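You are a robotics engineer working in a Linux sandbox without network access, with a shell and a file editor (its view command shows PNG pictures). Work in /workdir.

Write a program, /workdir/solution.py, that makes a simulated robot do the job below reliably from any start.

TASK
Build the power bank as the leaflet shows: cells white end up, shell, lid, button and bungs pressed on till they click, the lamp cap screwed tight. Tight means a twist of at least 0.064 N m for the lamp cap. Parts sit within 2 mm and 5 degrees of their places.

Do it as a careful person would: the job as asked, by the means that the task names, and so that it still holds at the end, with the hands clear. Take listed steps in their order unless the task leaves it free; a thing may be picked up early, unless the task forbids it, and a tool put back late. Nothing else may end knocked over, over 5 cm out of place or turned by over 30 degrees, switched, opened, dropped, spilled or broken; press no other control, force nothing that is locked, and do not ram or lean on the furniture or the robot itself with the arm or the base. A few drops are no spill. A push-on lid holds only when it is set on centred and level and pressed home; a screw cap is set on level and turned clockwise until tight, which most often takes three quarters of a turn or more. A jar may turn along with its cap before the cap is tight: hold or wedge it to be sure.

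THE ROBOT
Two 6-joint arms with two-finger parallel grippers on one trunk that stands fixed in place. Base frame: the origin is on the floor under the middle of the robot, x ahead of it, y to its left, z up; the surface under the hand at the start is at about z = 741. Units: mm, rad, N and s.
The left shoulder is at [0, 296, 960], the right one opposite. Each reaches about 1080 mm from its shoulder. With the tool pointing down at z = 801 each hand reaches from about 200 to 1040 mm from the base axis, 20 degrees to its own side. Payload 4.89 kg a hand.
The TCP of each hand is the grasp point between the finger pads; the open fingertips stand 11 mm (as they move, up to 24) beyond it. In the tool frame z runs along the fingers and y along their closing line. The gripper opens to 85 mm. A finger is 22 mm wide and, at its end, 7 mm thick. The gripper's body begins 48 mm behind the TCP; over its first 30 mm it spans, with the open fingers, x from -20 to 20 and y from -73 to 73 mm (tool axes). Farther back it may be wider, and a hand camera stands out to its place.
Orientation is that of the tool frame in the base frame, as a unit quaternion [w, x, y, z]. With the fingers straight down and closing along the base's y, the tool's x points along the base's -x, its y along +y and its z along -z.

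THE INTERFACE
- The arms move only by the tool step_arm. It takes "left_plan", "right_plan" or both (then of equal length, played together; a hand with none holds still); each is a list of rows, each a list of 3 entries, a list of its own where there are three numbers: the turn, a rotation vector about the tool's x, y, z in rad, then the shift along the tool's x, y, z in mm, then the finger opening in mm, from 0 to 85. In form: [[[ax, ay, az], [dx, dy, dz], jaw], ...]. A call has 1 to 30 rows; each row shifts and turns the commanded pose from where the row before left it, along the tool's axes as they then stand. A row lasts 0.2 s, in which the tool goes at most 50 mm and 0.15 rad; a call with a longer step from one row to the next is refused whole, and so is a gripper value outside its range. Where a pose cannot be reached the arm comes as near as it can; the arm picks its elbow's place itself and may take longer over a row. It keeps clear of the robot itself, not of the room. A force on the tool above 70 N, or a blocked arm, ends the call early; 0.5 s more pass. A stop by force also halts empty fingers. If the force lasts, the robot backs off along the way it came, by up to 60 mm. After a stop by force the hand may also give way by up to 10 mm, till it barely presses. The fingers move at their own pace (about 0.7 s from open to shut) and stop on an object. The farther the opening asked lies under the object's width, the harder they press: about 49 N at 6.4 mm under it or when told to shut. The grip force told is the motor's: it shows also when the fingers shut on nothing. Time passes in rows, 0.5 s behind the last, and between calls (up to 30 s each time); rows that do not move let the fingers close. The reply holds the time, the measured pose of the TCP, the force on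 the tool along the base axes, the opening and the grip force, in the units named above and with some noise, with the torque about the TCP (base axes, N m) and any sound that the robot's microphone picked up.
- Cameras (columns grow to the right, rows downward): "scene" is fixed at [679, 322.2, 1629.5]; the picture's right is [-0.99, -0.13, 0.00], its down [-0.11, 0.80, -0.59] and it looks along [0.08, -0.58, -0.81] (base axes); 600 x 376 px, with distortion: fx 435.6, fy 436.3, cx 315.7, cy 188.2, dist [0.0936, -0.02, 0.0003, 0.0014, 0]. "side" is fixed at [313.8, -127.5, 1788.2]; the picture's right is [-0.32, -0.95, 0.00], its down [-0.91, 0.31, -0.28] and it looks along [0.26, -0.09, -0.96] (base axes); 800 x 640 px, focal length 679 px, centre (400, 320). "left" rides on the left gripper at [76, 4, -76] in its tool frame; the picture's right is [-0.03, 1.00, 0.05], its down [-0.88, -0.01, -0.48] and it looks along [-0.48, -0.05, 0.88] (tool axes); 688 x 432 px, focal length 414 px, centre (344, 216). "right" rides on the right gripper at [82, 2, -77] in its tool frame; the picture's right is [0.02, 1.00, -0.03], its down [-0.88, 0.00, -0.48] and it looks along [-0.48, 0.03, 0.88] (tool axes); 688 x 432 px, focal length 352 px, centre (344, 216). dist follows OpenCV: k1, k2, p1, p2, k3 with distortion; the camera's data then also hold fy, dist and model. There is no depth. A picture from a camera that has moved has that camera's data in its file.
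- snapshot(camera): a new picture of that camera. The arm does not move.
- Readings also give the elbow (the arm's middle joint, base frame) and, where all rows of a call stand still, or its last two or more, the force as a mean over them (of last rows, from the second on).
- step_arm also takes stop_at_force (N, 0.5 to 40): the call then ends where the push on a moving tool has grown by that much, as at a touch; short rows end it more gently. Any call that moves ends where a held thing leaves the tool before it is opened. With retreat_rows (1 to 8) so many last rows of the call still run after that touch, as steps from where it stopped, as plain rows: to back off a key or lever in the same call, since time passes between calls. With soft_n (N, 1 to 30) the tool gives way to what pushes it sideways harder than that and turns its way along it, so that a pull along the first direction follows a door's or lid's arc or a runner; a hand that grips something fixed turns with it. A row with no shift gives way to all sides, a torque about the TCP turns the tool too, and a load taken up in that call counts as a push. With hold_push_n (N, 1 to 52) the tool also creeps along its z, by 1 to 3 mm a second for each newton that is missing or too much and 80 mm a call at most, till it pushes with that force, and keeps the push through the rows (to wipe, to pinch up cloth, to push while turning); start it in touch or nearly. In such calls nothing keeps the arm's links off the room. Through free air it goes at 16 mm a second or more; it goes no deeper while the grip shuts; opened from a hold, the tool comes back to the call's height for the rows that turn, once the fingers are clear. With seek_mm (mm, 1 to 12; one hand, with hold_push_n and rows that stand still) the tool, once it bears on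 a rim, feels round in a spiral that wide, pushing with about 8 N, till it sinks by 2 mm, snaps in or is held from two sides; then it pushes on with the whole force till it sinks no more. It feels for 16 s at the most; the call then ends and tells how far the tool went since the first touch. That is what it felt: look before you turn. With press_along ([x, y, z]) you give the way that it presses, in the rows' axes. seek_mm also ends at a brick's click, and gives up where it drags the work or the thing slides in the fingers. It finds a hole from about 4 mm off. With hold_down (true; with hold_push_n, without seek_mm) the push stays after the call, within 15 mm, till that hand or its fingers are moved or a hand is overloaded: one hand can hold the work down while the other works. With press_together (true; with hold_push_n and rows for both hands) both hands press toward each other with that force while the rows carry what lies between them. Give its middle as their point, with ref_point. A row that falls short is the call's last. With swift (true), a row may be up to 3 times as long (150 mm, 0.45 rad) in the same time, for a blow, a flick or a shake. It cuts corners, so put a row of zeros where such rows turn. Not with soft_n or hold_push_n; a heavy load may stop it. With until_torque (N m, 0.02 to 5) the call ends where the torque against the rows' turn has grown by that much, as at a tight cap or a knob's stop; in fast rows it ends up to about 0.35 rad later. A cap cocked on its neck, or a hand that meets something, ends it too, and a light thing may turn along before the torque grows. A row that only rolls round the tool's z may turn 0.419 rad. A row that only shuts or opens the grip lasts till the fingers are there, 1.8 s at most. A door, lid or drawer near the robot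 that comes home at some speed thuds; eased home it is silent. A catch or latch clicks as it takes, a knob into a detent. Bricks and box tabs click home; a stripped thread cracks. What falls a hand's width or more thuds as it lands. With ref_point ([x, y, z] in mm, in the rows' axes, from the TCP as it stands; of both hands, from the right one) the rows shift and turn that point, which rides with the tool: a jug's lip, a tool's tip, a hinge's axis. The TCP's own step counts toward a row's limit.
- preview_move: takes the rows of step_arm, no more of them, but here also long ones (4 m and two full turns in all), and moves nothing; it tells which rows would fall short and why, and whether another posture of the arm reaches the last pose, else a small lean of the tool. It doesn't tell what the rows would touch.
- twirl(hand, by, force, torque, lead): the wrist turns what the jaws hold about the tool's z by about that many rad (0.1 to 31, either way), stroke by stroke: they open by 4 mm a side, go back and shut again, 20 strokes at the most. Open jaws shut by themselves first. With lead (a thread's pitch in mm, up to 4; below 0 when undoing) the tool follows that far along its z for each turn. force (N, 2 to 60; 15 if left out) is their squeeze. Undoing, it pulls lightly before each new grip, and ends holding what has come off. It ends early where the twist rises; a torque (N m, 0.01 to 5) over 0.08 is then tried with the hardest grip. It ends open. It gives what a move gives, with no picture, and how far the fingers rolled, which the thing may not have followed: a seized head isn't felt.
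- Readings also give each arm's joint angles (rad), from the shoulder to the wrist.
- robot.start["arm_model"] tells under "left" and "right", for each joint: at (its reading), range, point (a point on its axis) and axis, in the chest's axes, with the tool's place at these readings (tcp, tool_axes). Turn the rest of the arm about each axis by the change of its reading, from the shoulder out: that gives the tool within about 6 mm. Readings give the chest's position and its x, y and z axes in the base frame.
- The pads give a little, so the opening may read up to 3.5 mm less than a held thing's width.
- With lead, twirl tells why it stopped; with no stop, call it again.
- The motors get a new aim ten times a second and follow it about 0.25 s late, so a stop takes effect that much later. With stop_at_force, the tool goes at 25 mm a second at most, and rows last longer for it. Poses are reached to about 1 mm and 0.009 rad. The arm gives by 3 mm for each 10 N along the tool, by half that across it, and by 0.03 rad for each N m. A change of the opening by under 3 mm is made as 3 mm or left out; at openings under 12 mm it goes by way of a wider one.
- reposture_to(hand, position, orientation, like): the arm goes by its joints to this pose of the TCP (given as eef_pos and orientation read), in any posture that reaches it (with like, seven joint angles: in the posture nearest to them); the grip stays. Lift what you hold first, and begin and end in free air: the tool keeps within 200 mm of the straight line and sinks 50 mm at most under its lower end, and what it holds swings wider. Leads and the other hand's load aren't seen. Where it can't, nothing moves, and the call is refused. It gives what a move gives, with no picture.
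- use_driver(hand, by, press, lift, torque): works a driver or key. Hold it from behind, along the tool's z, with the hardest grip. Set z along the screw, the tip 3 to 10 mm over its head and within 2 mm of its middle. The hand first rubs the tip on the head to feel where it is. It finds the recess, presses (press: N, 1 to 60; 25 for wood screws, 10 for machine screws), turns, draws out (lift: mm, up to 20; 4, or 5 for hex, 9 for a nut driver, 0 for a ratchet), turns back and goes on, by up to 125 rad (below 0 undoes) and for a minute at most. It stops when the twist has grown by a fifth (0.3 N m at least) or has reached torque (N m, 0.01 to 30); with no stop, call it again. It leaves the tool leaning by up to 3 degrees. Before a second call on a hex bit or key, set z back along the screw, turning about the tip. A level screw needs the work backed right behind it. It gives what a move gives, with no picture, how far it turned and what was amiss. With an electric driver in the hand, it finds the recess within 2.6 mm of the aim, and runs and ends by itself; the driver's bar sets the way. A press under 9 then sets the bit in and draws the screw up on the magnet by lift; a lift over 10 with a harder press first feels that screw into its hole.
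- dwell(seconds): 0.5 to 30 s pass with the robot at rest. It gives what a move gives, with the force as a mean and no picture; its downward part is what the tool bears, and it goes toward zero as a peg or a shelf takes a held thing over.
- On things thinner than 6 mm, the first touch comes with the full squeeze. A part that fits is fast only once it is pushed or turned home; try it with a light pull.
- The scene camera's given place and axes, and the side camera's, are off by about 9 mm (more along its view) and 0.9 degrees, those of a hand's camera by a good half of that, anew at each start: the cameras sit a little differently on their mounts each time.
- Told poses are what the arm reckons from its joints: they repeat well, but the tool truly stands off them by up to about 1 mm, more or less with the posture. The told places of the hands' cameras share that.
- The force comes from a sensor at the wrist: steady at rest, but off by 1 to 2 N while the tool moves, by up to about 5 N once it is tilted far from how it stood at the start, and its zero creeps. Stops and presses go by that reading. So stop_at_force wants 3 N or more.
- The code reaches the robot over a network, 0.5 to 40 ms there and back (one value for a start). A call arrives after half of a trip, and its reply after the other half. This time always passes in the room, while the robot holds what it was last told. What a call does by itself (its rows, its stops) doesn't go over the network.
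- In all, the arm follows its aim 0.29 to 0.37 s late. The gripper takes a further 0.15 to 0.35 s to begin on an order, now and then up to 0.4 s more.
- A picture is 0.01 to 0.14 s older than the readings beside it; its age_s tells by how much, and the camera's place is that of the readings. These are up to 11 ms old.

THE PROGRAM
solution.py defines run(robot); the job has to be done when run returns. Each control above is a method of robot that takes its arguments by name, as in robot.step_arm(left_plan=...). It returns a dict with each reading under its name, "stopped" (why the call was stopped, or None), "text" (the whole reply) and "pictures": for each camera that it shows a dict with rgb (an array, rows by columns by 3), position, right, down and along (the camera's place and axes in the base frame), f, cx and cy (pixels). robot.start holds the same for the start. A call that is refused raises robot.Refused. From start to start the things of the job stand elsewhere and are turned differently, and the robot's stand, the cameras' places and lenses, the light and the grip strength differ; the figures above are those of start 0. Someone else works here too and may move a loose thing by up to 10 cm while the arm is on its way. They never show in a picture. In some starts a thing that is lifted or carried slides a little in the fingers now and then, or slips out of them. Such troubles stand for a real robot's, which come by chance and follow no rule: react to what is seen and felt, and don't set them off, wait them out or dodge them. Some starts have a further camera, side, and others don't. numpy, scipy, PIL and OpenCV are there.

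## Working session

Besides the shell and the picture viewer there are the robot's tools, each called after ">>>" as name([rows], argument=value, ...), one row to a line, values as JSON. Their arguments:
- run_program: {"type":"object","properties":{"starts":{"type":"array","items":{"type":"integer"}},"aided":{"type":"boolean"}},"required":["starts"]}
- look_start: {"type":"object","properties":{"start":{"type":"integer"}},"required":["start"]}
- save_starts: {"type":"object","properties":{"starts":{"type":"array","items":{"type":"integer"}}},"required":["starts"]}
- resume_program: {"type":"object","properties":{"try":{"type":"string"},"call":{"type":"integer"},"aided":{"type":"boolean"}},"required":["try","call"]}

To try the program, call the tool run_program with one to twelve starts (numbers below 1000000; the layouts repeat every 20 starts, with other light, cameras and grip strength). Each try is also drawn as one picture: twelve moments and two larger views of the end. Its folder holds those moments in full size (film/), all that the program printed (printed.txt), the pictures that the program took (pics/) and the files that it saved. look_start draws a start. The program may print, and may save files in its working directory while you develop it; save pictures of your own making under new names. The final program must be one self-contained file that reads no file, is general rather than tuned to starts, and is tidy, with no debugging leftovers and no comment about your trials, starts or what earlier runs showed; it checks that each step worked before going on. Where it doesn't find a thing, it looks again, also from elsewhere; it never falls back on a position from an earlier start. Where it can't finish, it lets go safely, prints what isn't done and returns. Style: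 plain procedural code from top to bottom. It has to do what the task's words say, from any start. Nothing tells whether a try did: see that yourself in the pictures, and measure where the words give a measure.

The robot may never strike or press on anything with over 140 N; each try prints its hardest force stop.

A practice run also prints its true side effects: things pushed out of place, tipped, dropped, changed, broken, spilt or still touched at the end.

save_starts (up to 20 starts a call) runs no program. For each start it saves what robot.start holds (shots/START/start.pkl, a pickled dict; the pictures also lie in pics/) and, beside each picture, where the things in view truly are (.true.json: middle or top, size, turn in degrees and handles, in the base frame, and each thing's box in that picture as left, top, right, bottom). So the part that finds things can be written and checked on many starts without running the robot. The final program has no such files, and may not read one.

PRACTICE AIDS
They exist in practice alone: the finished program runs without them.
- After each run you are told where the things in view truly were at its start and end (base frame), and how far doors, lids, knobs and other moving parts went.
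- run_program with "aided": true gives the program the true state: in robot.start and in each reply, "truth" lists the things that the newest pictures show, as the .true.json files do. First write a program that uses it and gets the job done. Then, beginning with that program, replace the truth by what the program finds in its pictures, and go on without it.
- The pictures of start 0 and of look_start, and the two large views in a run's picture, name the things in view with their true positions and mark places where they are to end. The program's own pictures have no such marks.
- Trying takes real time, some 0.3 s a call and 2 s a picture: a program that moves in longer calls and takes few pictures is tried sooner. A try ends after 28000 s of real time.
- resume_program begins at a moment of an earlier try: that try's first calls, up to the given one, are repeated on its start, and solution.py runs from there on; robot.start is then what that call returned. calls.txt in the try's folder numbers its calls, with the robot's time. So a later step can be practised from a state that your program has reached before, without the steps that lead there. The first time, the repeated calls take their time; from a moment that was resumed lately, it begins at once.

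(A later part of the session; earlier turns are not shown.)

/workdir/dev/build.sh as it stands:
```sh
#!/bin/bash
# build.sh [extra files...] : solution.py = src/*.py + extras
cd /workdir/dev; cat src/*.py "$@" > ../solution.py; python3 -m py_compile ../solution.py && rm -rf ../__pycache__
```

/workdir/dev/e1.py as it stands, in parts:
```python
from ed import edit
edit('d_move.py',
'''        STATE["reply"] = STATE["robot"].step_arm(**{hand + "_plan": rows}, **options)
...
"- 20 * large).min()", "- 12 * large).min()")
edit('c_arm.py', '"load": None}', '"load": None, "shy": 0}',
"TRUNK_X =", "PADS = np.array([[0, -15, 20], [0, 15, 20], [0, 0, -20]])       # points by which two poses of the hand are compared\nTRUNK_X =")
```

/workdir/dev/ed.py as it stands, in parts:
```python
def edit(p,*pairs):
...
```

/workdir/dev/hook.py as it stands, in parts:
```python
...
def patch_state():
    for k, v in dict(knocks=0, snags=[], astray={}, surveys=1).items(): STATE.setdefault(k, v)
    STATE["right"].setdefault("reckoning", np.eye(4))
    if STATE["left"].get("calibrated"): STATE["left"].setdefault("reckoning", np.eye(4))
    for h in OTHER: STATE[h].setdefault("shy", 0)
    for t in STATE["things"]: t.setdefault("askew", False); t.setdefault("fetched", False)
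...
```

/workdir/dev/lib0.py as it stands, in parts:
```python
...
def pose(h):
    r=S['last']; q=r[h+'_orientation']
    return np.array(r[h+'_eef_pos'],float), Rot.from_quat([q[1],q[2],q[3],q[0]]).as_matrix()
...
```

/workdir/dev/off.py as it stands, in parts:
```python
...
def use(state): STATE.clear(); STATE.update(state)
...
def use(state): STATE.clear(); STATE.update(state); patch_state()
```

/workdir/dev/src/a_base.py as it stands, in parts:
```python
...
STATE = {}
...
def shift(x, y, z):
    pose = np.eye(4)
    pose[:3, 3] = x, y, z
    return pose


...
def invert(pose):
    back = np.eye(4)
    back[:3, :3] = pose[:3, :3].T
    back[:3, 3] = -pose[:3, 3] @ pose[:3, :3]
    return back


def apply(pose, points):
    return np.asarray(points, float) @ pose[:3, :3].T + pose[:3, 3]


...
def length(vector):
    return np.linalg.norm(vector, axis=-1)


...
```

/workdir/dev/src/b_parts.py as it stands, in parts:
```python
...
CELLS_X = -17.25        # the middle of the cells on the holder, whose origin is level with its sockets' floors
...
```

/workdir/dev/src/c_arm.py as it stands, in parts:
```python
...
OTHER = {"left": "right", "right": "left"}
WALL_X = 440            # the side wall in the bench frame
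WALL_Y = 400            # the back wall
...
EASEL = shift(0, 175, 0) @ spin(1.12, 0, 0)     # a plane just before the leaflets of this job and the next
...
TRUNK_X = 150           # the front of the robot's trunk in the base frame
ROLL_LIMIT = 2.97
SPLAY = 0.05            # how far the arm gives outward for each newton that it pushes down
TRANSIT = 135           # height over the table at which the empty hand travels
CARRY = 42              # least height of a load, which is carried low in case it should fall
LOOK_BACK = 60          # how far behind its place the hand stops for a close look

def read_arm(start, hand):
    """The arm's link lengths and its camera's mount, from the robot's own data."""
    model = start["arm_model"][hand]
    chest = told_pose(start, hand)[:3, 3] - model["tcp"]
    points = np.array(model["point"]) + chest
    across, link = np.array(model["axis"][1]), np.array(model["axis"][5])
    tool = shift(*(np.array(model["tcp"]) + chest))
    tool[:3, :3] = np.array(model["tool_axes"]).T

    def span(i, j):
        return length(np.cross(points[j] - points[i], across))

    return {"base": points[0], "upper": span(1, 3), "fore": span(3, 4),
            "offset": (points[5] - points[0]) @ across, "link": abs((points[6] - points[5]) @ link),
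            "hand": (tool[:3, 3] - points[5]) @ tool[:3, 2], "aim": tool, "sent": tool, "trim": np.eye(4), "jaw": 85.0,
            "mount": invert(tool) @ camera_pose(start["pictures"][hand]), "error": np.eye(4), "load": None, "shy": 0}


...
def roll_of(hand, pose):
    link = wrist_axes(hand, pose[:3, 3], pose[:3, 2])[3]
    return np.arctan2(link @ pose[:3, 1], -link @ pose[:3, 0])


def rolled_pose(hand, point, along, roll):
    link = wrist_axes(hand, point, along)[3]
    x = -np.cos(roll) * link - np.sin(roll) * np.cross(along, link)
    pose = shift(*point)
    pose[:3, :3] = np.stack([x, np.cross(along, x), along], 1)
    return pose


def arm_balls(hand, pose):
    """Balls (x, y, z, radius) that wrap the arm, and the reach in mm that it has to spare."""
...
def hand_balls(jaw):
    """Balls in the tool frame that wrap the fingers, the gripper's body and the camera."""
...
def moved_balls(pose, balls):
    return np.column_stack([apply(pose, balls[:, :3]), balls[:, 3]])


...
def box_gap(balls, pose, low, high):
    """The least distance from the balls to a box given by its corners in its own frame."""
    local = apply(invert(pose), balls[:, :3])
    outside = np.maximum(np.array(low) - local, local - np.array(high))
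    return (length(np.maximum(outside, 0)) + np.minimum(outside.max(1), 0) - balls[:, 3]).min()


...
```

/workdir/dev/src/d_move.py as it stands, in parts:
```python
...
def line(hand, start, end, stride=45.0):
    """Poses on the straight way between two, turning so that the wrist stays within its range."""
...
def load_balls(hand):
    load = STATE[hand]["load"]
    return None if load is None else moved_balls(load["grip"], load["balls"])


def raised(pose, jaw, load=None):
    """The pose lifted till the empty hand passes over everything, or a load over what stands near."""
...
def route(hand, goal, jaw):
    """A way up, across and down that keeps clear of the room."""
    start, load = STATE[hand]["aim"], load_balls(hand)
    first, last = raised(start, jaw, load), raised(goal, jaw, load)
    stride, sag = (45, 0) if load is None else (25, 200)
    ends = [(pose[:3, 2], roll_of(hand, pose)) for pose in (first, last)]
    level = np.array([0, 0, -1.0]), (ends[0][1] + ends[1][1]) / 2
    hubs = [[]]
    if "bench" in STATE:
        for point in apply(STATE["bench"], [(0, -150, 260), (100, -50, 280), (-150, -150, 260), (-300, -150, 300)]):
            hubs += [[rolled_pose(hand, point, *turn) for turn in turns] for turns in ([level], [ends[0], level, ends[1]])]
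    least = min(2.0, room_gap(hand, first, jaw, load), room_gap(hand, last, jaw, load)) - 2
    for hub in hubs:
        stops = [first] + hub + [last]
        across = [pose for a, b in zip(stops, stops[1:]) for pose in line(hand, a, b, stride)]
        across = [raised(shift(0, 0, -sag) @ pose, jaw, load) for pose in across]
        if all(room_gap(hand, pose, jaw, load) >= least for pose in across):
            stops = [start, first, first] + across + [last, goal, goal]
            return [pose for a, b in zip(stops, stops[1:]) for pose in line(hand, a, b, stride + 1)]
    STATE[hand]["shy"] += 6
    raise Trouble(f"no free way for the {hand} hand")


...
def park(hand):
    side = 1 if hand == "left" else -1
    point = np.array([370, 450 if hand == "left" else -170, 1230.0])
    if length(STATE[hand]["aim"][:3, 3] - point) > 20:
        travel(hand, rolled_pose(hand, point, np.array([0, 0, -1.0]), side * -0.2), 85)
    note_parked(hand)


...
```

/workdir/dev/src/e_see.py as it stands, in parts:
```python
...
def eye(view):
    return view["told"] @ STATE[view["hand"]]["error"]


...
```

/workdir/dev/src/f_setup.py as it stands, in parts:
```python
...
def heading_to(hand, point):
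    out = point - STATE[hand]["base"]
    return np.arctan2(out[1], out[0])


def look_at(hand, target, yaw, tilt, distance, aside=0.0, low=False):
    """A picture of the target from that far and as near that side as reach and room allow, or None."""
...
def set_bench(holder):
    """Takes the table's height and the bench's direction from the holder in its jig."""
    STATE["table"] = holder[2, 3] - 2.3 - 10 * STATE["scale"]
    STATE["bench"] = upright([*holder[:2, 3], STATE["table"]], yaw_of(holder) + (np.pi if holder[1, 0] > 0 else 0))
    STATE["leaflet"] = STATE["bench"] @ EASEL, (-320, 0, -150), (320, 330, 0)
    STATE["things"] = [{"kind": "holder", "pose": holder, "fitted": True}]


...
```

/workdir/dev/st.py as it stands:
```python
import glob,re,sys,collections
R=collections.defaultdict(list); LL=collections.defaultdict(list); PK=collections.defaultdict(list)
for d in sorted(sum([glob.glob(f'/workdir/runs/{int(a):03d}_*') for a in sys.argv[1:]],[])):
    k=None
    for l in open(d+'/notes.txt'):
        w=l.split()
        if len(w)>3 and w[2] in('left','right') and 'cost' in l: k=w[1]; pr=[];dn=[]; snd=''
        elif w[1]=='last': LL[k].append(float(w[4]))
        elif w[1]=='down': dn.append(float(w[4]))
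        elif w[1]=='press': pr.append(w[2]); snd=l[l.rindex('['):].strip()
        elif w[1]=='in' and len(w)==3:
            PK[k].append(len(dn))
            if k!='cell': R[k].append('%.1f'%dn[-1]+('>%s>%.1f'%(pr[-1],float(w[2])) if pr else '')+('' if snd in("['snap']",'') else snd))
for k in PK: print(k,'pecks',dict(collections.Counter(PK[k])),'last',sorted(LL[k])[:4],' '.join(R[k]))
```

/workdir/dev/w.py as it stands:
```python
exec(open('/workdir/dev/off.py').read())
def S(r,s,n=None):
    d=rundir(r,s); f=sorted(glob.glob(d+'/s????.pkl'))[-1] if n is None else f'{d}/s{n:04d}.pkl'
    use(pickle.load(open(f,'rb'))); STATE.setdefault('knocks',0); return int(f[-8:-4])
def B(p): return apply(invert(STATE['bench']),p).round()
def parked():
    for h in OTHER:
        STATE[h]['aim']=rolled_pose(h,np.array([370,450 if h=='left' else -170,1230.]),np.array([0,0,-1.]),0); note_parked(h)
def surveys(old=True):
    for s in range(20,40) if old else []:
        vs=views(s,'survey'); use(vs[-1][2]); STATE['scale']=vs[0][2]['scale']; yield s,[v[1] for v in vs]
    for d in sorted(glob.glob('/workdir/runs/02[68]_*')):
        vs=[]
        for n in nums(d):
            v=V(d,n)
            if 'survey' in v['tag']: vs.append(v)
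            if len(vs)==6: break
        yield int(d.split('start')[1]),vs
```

```bash
cd /workdir/dev && sed -i 's/float(w\[4\]))$/float(w[-1]))/; ' st.py && sed -i "s/elif w\[1\]=='down': dn.append(float(w\[-1\]))/elif w[1]=='down': dn.append(float(w[4]))/" st.py && python3 st.py 30; cat > q.py <<'EOF'
exec(open('/workdir/dev/w.py').read())
def why(hand,pose,jaw=85,load=None):
    links, spare = arm_balls(hand, pose)
    gripper = moved_balls(pose, hand_balls(jaw))
    parked = STATE[OTHER[hand]]["parked"]
    balls = np.vstack([links, gripper])
    gaps = [(length(a[:, None, :3] - b[:, :3]) - a[:, 3:] - b[:, 3]).min() - margin
            for a, b, margin in ((balls, parked, 25), (gripper, links[:9], 10))]
    height = (links[:, 2] - links[:, 3]).min() - STATE["table"]
    gaps += [height - 40, (balls[6:, 0] - balls[6:, 3]).min() - TRUNK_X]
    local = moved_balls(invert(STATE["bench"]), balls)
    gaps += [(WALL_X - local[:, 0] - local[:, 3]).min(), (WALL_Y - local[:, 1] - local[:, 3]).min(),
                 box_gap(balls, *STATE["leaflet"]), box_gap(local, EASEL, (-1000, 0, -150), (-490, 330, 0))]
    return np.r_[spare, roll_of(hand,pose), pose[2,2], gaps].round(2)
if __name__=='__main__':
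  for s in (87,89):
    S(30,s)
    a=STATE['left']['aim']; print(s, why('left',a), why('left',raised(a,85)))
    g=rolled_pose('left', np.array([370,450,1230.]), np.array([0, 0, -1.0]), -0.2)
    for p in line('left',a,g): print(p[:3,3], why('left',p))
EOF
python3 q.py
```

```text
shell pecks {1: 7} last [0.61, 0.63, 0.65, 0.74] 0.7>28>-1.0 0.1>22>-1.2 0.1>34>-1.4 0.4>28>-0.8 -0.0>22>-1.2 0.6>34>-0.7 0.1>22>-1.4
lid pecks {2: 1, 5: 1, 1: 5} last [0.69, 0.71, 0.8, 0.83] 0.2>22>-1.2 0.8>22>-1.0 1.1>22>-0.2 2.1>22>-0.5 0.5>22>-0.6 1.2>22>0.1 1.0>22>-0.4
button pecks {1: 7} last [0.83, 0.91, 0.97, 0.97] 1.6>22>0.6 1.4>22>-0.2 1.4>28>-0.1 0.8>22>-0.4 0.2>22>-1.0 1.1>28>-0.2 1.2>22>0.1
bung pecks {1: 14} last [0.0, 0.76, 0.76, 0.79] 3.9>28>-0.9 3.3>22>-0.9 0.3>28>-1.7 0.9>34>-1.0 3.6>28>-0.2 0.3>28>-1.0 4.7>28>-1.1 5.0>28>-0.6 5.3>40>-0.9 4.6>28>-0.2 4.0>34>-1.3 4.9>34>-0.5 4.9>40>-1.4 4.5>28>-0.6
87 [ 11.11   1.96  -0.88  64.98  48.55 185.34 177.6  343.94 389.23 255.37 506.84] [ 11.11   1.96  -0.88  64.98  48.55 185.34 177.6  343.94 389.23 255.37 506.84]
[ 537.17 -358.79  896.55] [ 30.65   1.9   -0.88  41.67  49.25 195.2  174.73 366.03 397.29 264.42 500.26]
[ 532.65 -336.93  905.57] [ 49.89   1.85  -0.89  29.08  49.96 205.05 171.84 388.14 405.71 273.49 494.78]
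[ 528.13 -315.07  914.58] [ 68.81   1.79  -0.9   25.52  50.68 214.89 168.95 410.26 414.51 282.58 487.24]
[ 523.62 -293.21  923.59] [ 87.38   1.73  -0.9   24.72  51.41 224.7  166.04 432.39 423.67 291.71 474.54]
[ 519.1  -271.36  932.6 ] [105.59   1.67  -0.91  12.64  52.15 234.5  163.11 454.53 433.21 300.87 463.58]
[ 514.58 -249.5   941.61] [123.39   1.62  -0.91   3.19  52.89 244.28 160.16 476.68 443.14 310.09 454.5 ]
[ 510.06 -227.64  950.63] [140.76   1.56  -0.92 -19.15  51.79 254.05 157.19 498.85 453.44 319.37 447.41]
[ 505.54 -205.78  959.64] [157.67   1.5   -0.92 -38.2   49.86 263.79 154.18 521.02 464.12 328.74 442.4 ]
[ 501.03 -183.92  968.65] [174.09   1.45  -0.93 -46.81  48.25 273.52 151.15 543.21 475.17 338.19 439.54]
[ 496.51 -162.06  977.66] [189.98   1.39  -0.93 -37.36  46.99 283.22 148.08 565.41 481.15 347.75 438.85]
[ 491.99 -140.2   986.67] [205.3    1.33  -0.94 -27.92  46.08 292.9  144.98 587.61 486.18 357.44 440.31]
[ 487.47 -118.34  995.69] [220.     1.28  -0.94 -41.41  45.57 302.56 141.83 609.82 491.44 368.23 435.55]
[ 482.95  -96.48 1004.7 ] [234.06   1.22  -0.95 -44.85  45.45 312.2  138.64 632.04 496.96 380.73 430.36]
[ 478.43  -74.62 1013.71] [247.41   1.16  -0.95 -41.48  45.74 321.82 135.41 654.27 502.75 393.53 426.87]
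[ 473.92  -52.76 1022.72] [260.02   1.11  -0.95 -29.08  46.45 331.41 132.13 676.51 508.85 407.47 425.18]
[ 469.4   -30.9  1031.73] [271.83   1.05  -0.96 -13.75  47.56 340.98 128.81 698.75 515.29 422.82 425.37]
[ 464.88   -9.04 1040.75] [282.8    0.99  -0.96   5.46  49.08 350.53 125.44 721.   522.08 439.49 427.5 ]
[ 460.36   12.82 1049.76] [292.88   0.94  -0.97  26.7   49.08 360.05 122.03 743.25 529.27 457.39 431.58]
[ 455.84   34.67 1058.77] [302.01   0.88  -0.97  49.07  48.7  369.55 118.59 765.51 536.88 476.43 437.2 ]
[ 451.33   56.53 1067.78] [306.85   0.82  -0.97  72.1   48.6  379.02 115.11 787.77 544.94 496.54 443.23]
[ 446.81   78.39 1076.8 ] [299.73   0.77  -0.98  95.53  48.75 388.46 111.63 810.03 553.48 517.64 451.15]
[ 442.29  100.25 1085.81] [293.69   0.71  -0.98 119.24  49.17 397.89 108.14 832.3  562.5  539.63 460.95]
[ 437.77  122.11 1094.82] [288.76   0.65  -0.98 140.83  49.85 407.28 104.68 854.57 571.59 562.44 472.44]
[ 433.25  143.97 1103.83] [284.96   0.6   -0.98 162.76  50.77 416.65 101.27 876.84 581.21 586.   484.59]
[ 428.74  165.83 1112.84] [282.31   0.54  -0.99 185.1   51.93 426.    97.95 899.11 591.37 610.22 497.18]
[ 424.22  187.69 1121.86] [280.83   0.48  -0.99 207.76  53.31 435.32  94.76 917.31 602.09 634.38 510.21]
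[ 419.7   209.55 1130.87] [280.51   0.42  -0.99 230.67  54.89 444.61  91.75 935.39 613.34 649.34 523.7 ]
[ 415.18  231.41 1139.88] [281.34   0.37  -0.99 249.37  56.65 453.88  88.98 953.96 625.12 664.52 537.67]
[ 410.66  253.27 1148.89] [283.31   0.31  -0.99 266.3   57.82 463.12  86.51 963.87 634.3  679.99 552.08]
[ 406.14  275.13 1157.9 ] [286.37   0.25  -0.99 283.92  57.3  472.34  84.42 953.45 639.81 695.86 566.92]
[ 401.63  296.99 1166.92] [290.49   0.2   -1.   302.17  56.51 481.53  80.07 942.   645.32 712.25 582.14]
[ 397.11  318.84 1175.93] [295.6    0.14  -1.   321.74  55.92 490.7   68.69 930.01 650.85 729.29 590.3 ]
[ 392.59  340.7  1184.94] [301.64   0.08  -1.   342.64  55.52 499.84  57.64 918.06 656.37 747.09 595.82]
[ 388.07  362.56 1193.95] [308.47   0.03  -1.   364.82  55.32 499.85  47.11 906.73 661.91 765.76 601.47]
[ 383.55  384.42 1202.96] [300.79  -0.03  -1.   388.21  55.33 498.59  37.27 896.65 667.45 785.38 607.38]
[ 379.04  406.28 1211.98] [292.41  -0.09  -1.   391.65  55.53 498.22  28.27 888.35 668.3  805.2  613.66]
[ 374.52  428.14 1220.99] [283.39  -0.14  -1.   384.32  55.94 498.76  20.21 882.31 669.44 825.14 620.41]
[ 370.  450. 1230.] [273.8   -0.2   -1.   372.92  56.54 500.17  13.14 878.85 671.26 846.24 627.72]
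89 [  8.53   1.38  -0.88  68.24  28.03 185.31 259.08 258.45 378.22 239.41 539.06] [  8.53   1.38  -0.88  68.24  28.03 185.31 259.08 258.45 378.22 239.41 539.06]
[ 589.57 -247.81  904.84] [ 29.39   1.33  -0.88  47.72  26.8  196.45 253.19 282.31 390.45 251.41 526.24]
[ 582.7 -226.   915. ] [ 49.89   1.28  -0.89  29.87  25.89 207.57 247.3  306.21 398.75 263.49 513.48]
[ 575.84 -204.19  925.17] [ 69.99   1.24  -0.9   16.19  25.31 218.67 241.39 330.14 405.56 275.67 502.4 ]
[ 568.98 -182.39  935.33] [ 89.66   1.19  -0.9    8.67  25.09 229.75 235.47 354.12 412.53 287.94 493.08]
[ 562.12 -160.58  945.49] [108.88   1.14  -0.91   8.9   25.23 240.8  229.52 378.12 419.69 300.31 485.61]
[ 555.26 -138.77  955.65] [127.59   1.09  -0.92  -9.    25.74 251.83 223.56 402.17 427.03 312.75 480.04]
[ 548.4  -116.97  965.81] [145.77   1.04  -0.92 -22.02  26.63 262.84 217.57 426.24 434.59 324.7  475.53]
[541.54 -95.16 975.97] [163.36   1.    -0.93 -24.21  27.89 273.82 211.55 450.35 442.36 336.76 464.74]
[534.67 -73.35 986.13] [180.33   0.95  -0.93 -14.54  29.52 284.77 205.51 474.49 450.37 348.93 455.38]
[527.81 -51.55 996.29] [196.62   0.9   -0.94  -1.42  31.51 295.69 199.43 498.65 458.63 361.24 447.59]
[ 520.95  -29.74 1006.45] [212.17   0.85  -0.94  12.14  33.84 306.58 193.32 522.84 467.15 374.56 441.48]
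[ 514.09   -7.94 1016.62] [226.94   0.81  -0.95  20.17  36.49 317.45 187.17 547.05 475.96 389.52 437.16]
[ 507.23   13.87 1026.78] [240.86   0.76  -0.95  27.09  38.76 328.28 180.99 571.28 484.77 405.98 434.74]
[ 500.37   35.68 1036.94] [253.88   0.71  -0.96  39.45  39.21 339.08 174.78 595.54 493.9  423.82 434.27]
[ 493.51   57.48 1047.1 ] [265.93   0.66  -0.96  55.91  39.89 349.85 168.55 619.81 503.35 442.9  435.68]
[ 486.64   79.29 1057.26] [276.96   0.61  -0.97  75.26  40.81 360.59 162.29 644.1  513.15 463.11 437.37]
[ 479.78  101.1  1067.42] [286.9    0.57  -0.97  96.63  41.96 371.29 156.02 668.4  523.32 484.34 441.05]
[ 472.92  122.9  1077.58] [295.69   0.52  -0.97 119.39  43.32 381.96 149.76 692.71 533.88 506.49 446.75]
[ 466.06  144.71 1087.74] [303.28   0.47  -0.98 143.14  44.9  392.6  143.52 717.03 544.85 529.46 454.43]
[ 459.2   166.52 1097.9 ] [307.43   0.42  -0.98 167.61  46.67 403.21 137.34 741.36 556.25 553.17 464.05]
[ 452.34  188.32 1108.07] [302.38   0.37  -0.98 192.59  48.63 413.78 131.23 765.69 568.09 577.54 475.52]
[ 445.48  210.13 1118.23] [298.66   0.33  -0.99 216.78  50.77 424.32 125.25 790.02 580.37 597.59 488.74]
[ 438.61  231.94 1128.39] [296.29   0.28  -0.99 240.31  53.05 434.82 119.44 814.36 593.09 613.13 503.57]
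[ 431.75  253.74 1138.55] [295.29   0.23  -0.99 264.28  55.47 445.29 113.88 837.15 601.12 628.98 519.25]
[ 424.89  275.55 1148.71] [295.65   0.18  -0.99 284.38  56.31 455.72 108.62 851.2  608.35 645.19 535.28]
[ 418.03  297.35 1158.87] [297.36   0.14  -0.99 302.76  55.84 466.12 103.76 841.55 615.58 661.84 551.66]
[ 411.17  319.16 1169.03] [300.41   0.09  -1.   322.    55.51 476.49  92.12 830.34 622.82 679.03 561.9 ]
[ 404.31  340.97 1179.19] [304.73   0.04  -1.   342.61  55.32 486.83  77.47 818.1  630.06 696.87 569.42]
[ 397.45  362.77 1189.36] [306.78  -0.01  -1.   364.57  55.27 497.13  63.11 805.46 637.31 715.47 576.97]
[ 390.58  384.58 1199.52] [300.07  -0.06  -1.   387.83  55.36 495.69  49.29 793.18 644.56 734.94 584.65]
[ 383.72  406.39 1209.68] [292.29  -0.1   -1.   395.77  55.6  493.76  36.23 782.05 649.89 755.36 592.6 ]
[ 376.86  428.19 1219.84] [283.52  -0.15  -1.   386.25  55.98 492.86  24.14 772.83 652.26 776.56 600.93]
[ 370.  450. 1230.] [273.85  -0.2   -1.   372.68  56.5  493.04  13.19 766.21 655.23 797.58 609.75]
```

```bash
cd /workdir/dev && cat ed.py && python3 - <<'EOF'
from ed import edit
edit('d_move.py',
'''    """A way up, across and down that keeps clear of the room."""
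    start, load = STATE[hand]["aim"], load_balls(hand)
''','''    """A way up, across and down that keeps clear of the room: straight, by a detour or back the way the hand came."""
    start, trail, load = STATE[hand]["aim"], STATE[hand]["trail"], load_balls(hand)
''',
'''        for point in apply(STATE["bench"], [(0, -150, 260), (100, -50, 280), (-150, -150, 260), (-300, -150, 300)]):
''','''        for point in apply(STATE["bench"], DETOURS):
''',
'''    for hub in hubs:
''','''    for hub in hubs + [trail[:count] for count in range(1, len(trail) + 1)]:
''',
'''            stops = [start, first, first] + across + [last, goal, goal]
''','''            STATE[hand]["trail"] = (stops[-2::-1] + trail)[:20]
            stops = [start, first, first] + across + [last, goal, goal]
''')
edit('c_arm.py','''"error": np.eye(4), "load": None, "shy": 0}''','''"error": np.eye(4),
            "load": None, "trail": [], "shy": 0}''',
'''SPLAY = 0.05 ''','''SPLAY = 0.045''',
'''LOOK_BACK = 60 ''','''DETOURS = [(x, y, z) for z in (270, 190) for y in (-150, -50, 50) for x in (0, -150, 100, -300)]
LOOK_BACK = 60 ''')
EOF
grep -n "DETOURS\|SPLAY" src/*.py; cat p5.py | head -40
```

```text
def edit(p,*pairs):
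    s=open('/workdir/dev/src/'+p).read()
    for a,b in zip(pairs[::2],pairs[1::2]):
        if isinstance(a,tuple):
            i=s.index(a[0]); j=s.index(a[1],i) if a[1] else len(s); s=s[:i]+b+s[j:]
        else:
            assert s.count(a)==1,(a,s.count(a)); s=s.replace(a,b)
    open('/workdir/dev/src/'+p,'w').write(s)
src/c_arm.py:11:SPLAY = 0.045           # how far the arm gives outward for each newton that it pushes down
src/c_arm.py:14:DETOURS = [(x, y, z) for z in (270, 190) for y in (-150, -50, 50) for x in (0, -150, 100, -300)]
src/d_move.py:130:        for point in apply(STATE["bench"], DETOURS):
src/i_carry.py:106:            inward = SPLAY * force * unit((STATE[hand]["base"] - aim[:3, 3]) * [1, 1, 0])
exec(open('/workdir/dev/w.py').read())
def try_plan(r,s,n,kind):
    d=rundir(r,s); v=V(d,n); parked()
    globals()['look_at']=lambda *a,**k: v; globals()['take_turn']=lambda h:None
    th=loose(kind)[-1]; t=time.time(); g=free_places(th); w=plan(th,g,True)
    print(kind,round(time.time()-t,1),w and (w['hand'],round(w['cost'],1),{k:w['hold'][k] for k in('width','tilt','aside','low')},np.degrees(tilt_of(w['goal'])).round(),(w['goal'][2,3]-STATE['table']).round(1)))
if __name__=='__main__':
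    try_plan(29,88,865,'bung'); try_plan(29,88,456,'shell'); try_plan(29,88,431,'shell')
```

```bash
cd /workdir/dev && sed -i 's/for h in OTHER: STATE\[h\].setdefault("shy", 0)/for h in OTHER: STATE[h].setdefault("shy", 0); STATE[h].setdefault("trail", [])/' hook.py off.py && cat > p7.py <<'EOF'
# simulated left calibration + park on all layouts with perturbations
exec(open('/workdir/dev/w.py').read())
rng=np.random.default_rng(0)
def follow(hand,poses,jaw=None,**k):
    STATE[hand]['aim']=poses[-1]; N.append(len(poses)); return False
def told(hand): return STATE[hand]['aim']
def snap(hand): return {'x':1}
seen=set()
for d in sorted(glob.glob('/workdir/runs/0[23]*_start*'))[::-1]:
    s=int(d.split('start')[1].split('_')[0]); fs=sorted(glob.glob(d+'/s????.pkl'))
    if s%20 in seen or not fs: continue
    seen.add(s%20); out=[]
    for k in range(4):
        use(pickle.load(open(fs[0],'rb'))); parked()
        for h in OTHER: STATE[h]['load']=None
        M=shift(*rng.normal(0,25*(k>0),2),0)
        set_bench(M@STATE['things'][0]['pose']); pose=STATE['things'][0]['pose']
        for hand in ('right','left'):
            N=[];t=time.time()
            middle=apply(pose,[CELLS_X,0,0]); n=0
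            try:
                for yaw, tilt, distance, aside in ((1.45, 0.5, 225, 0), (1.2, 0.0, 225, 0), (0, 0.1, 330, -110), (0, 0.1, 230, 70),(-1.2, 0.0, 225, 0), (-1.45, 0.5, 225, 0)):
                    n+=bool(look_at(hand, middle, heading_to(hand, middle) + yaw, tilt, distance, aside))
            except Trouble as e: n=str(n)+'!'
            try: park(hand); r=N[-1] if N else 0
            except Trouble as e: r='FAIL'
            if hand=='left' or n!=6: out.append(f'{hand[0]}{n}/{r}/{time.time()-t:.0f}s')
    print(s%20,pose[:2,3].round(),*out)
EOF
python3 p7.py
```

```text
19 [ 720. -306.] l6/41/0s l6/44/0s l6/40/0s l6/43/0s
18 [ 697. -287.] l6/42/0s l6/42/0s l6/39/0s l6/40/0s
15 [743. -11.] l6/35/0s l6/34/0s l6/34/0s l6/34/0s
13 [754.  -9.] l6/35/0s l6/35/0s l6/35/0s l6/35/0s
12 [728.  25.] l6/34/0s l6/34/0s l6/34/0s l6/33/0s
9 [ 669. -188.] l6/34/0s l6/36/0s l6/36/0s l6/37/0s
8 [ 726. -144.] l6/39/0s l6/39/0s l6/37/0s l6/37/0s
7 [ 642. -395.] l6/41/0s l6/42/0s l6/43/0s l6/45/0s
3 [ 762. -156.] l6/41/0s l6/41/0s l6/43/0s l6/39/0s
16 [767. -15.] l6/36/0s l6/40/0s l6/36/0s l6/35/0s
10 [ 733. -194.] l6/39/0s l6/40/0s l6/39/0s l6/39/0s
6 [ 726. -294.] l6/44/0s l6/42/0s l6/44/0s l6/42/0s
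1 [ 749. -313.] l6/44/0s l6/44/0s l6/43/0s l6/44/0s
17 [ 623. -254.] l6/36/0s l6/34/0s l6/35/0s l6/36/0s
14 [ 687. -247.] l6/37/0s l6/40/0s l6/40/0s l6/39/0s
11 [774. -54.] l6/38/0s l6/40/0s l6/38/0s l6/36/0s
5 [758.  16.] l6/35/0s l6/34/0s l6/34/0s l6/34/0s
2 [749. -90.] l6/37/0s l6/35/0s l6/36/0s l6/37/0s
0 [ 700. -288.] l6/42/0s l6/40/0s l6/39/0s l6/40/0s
4 [ 654. -237.] l6/37/0s l6/39/0s l6/37/0s l6/34/0s
```

```bash
cd /workdir/dev && ./build.sh hook.py
```

```text
(no output)
```

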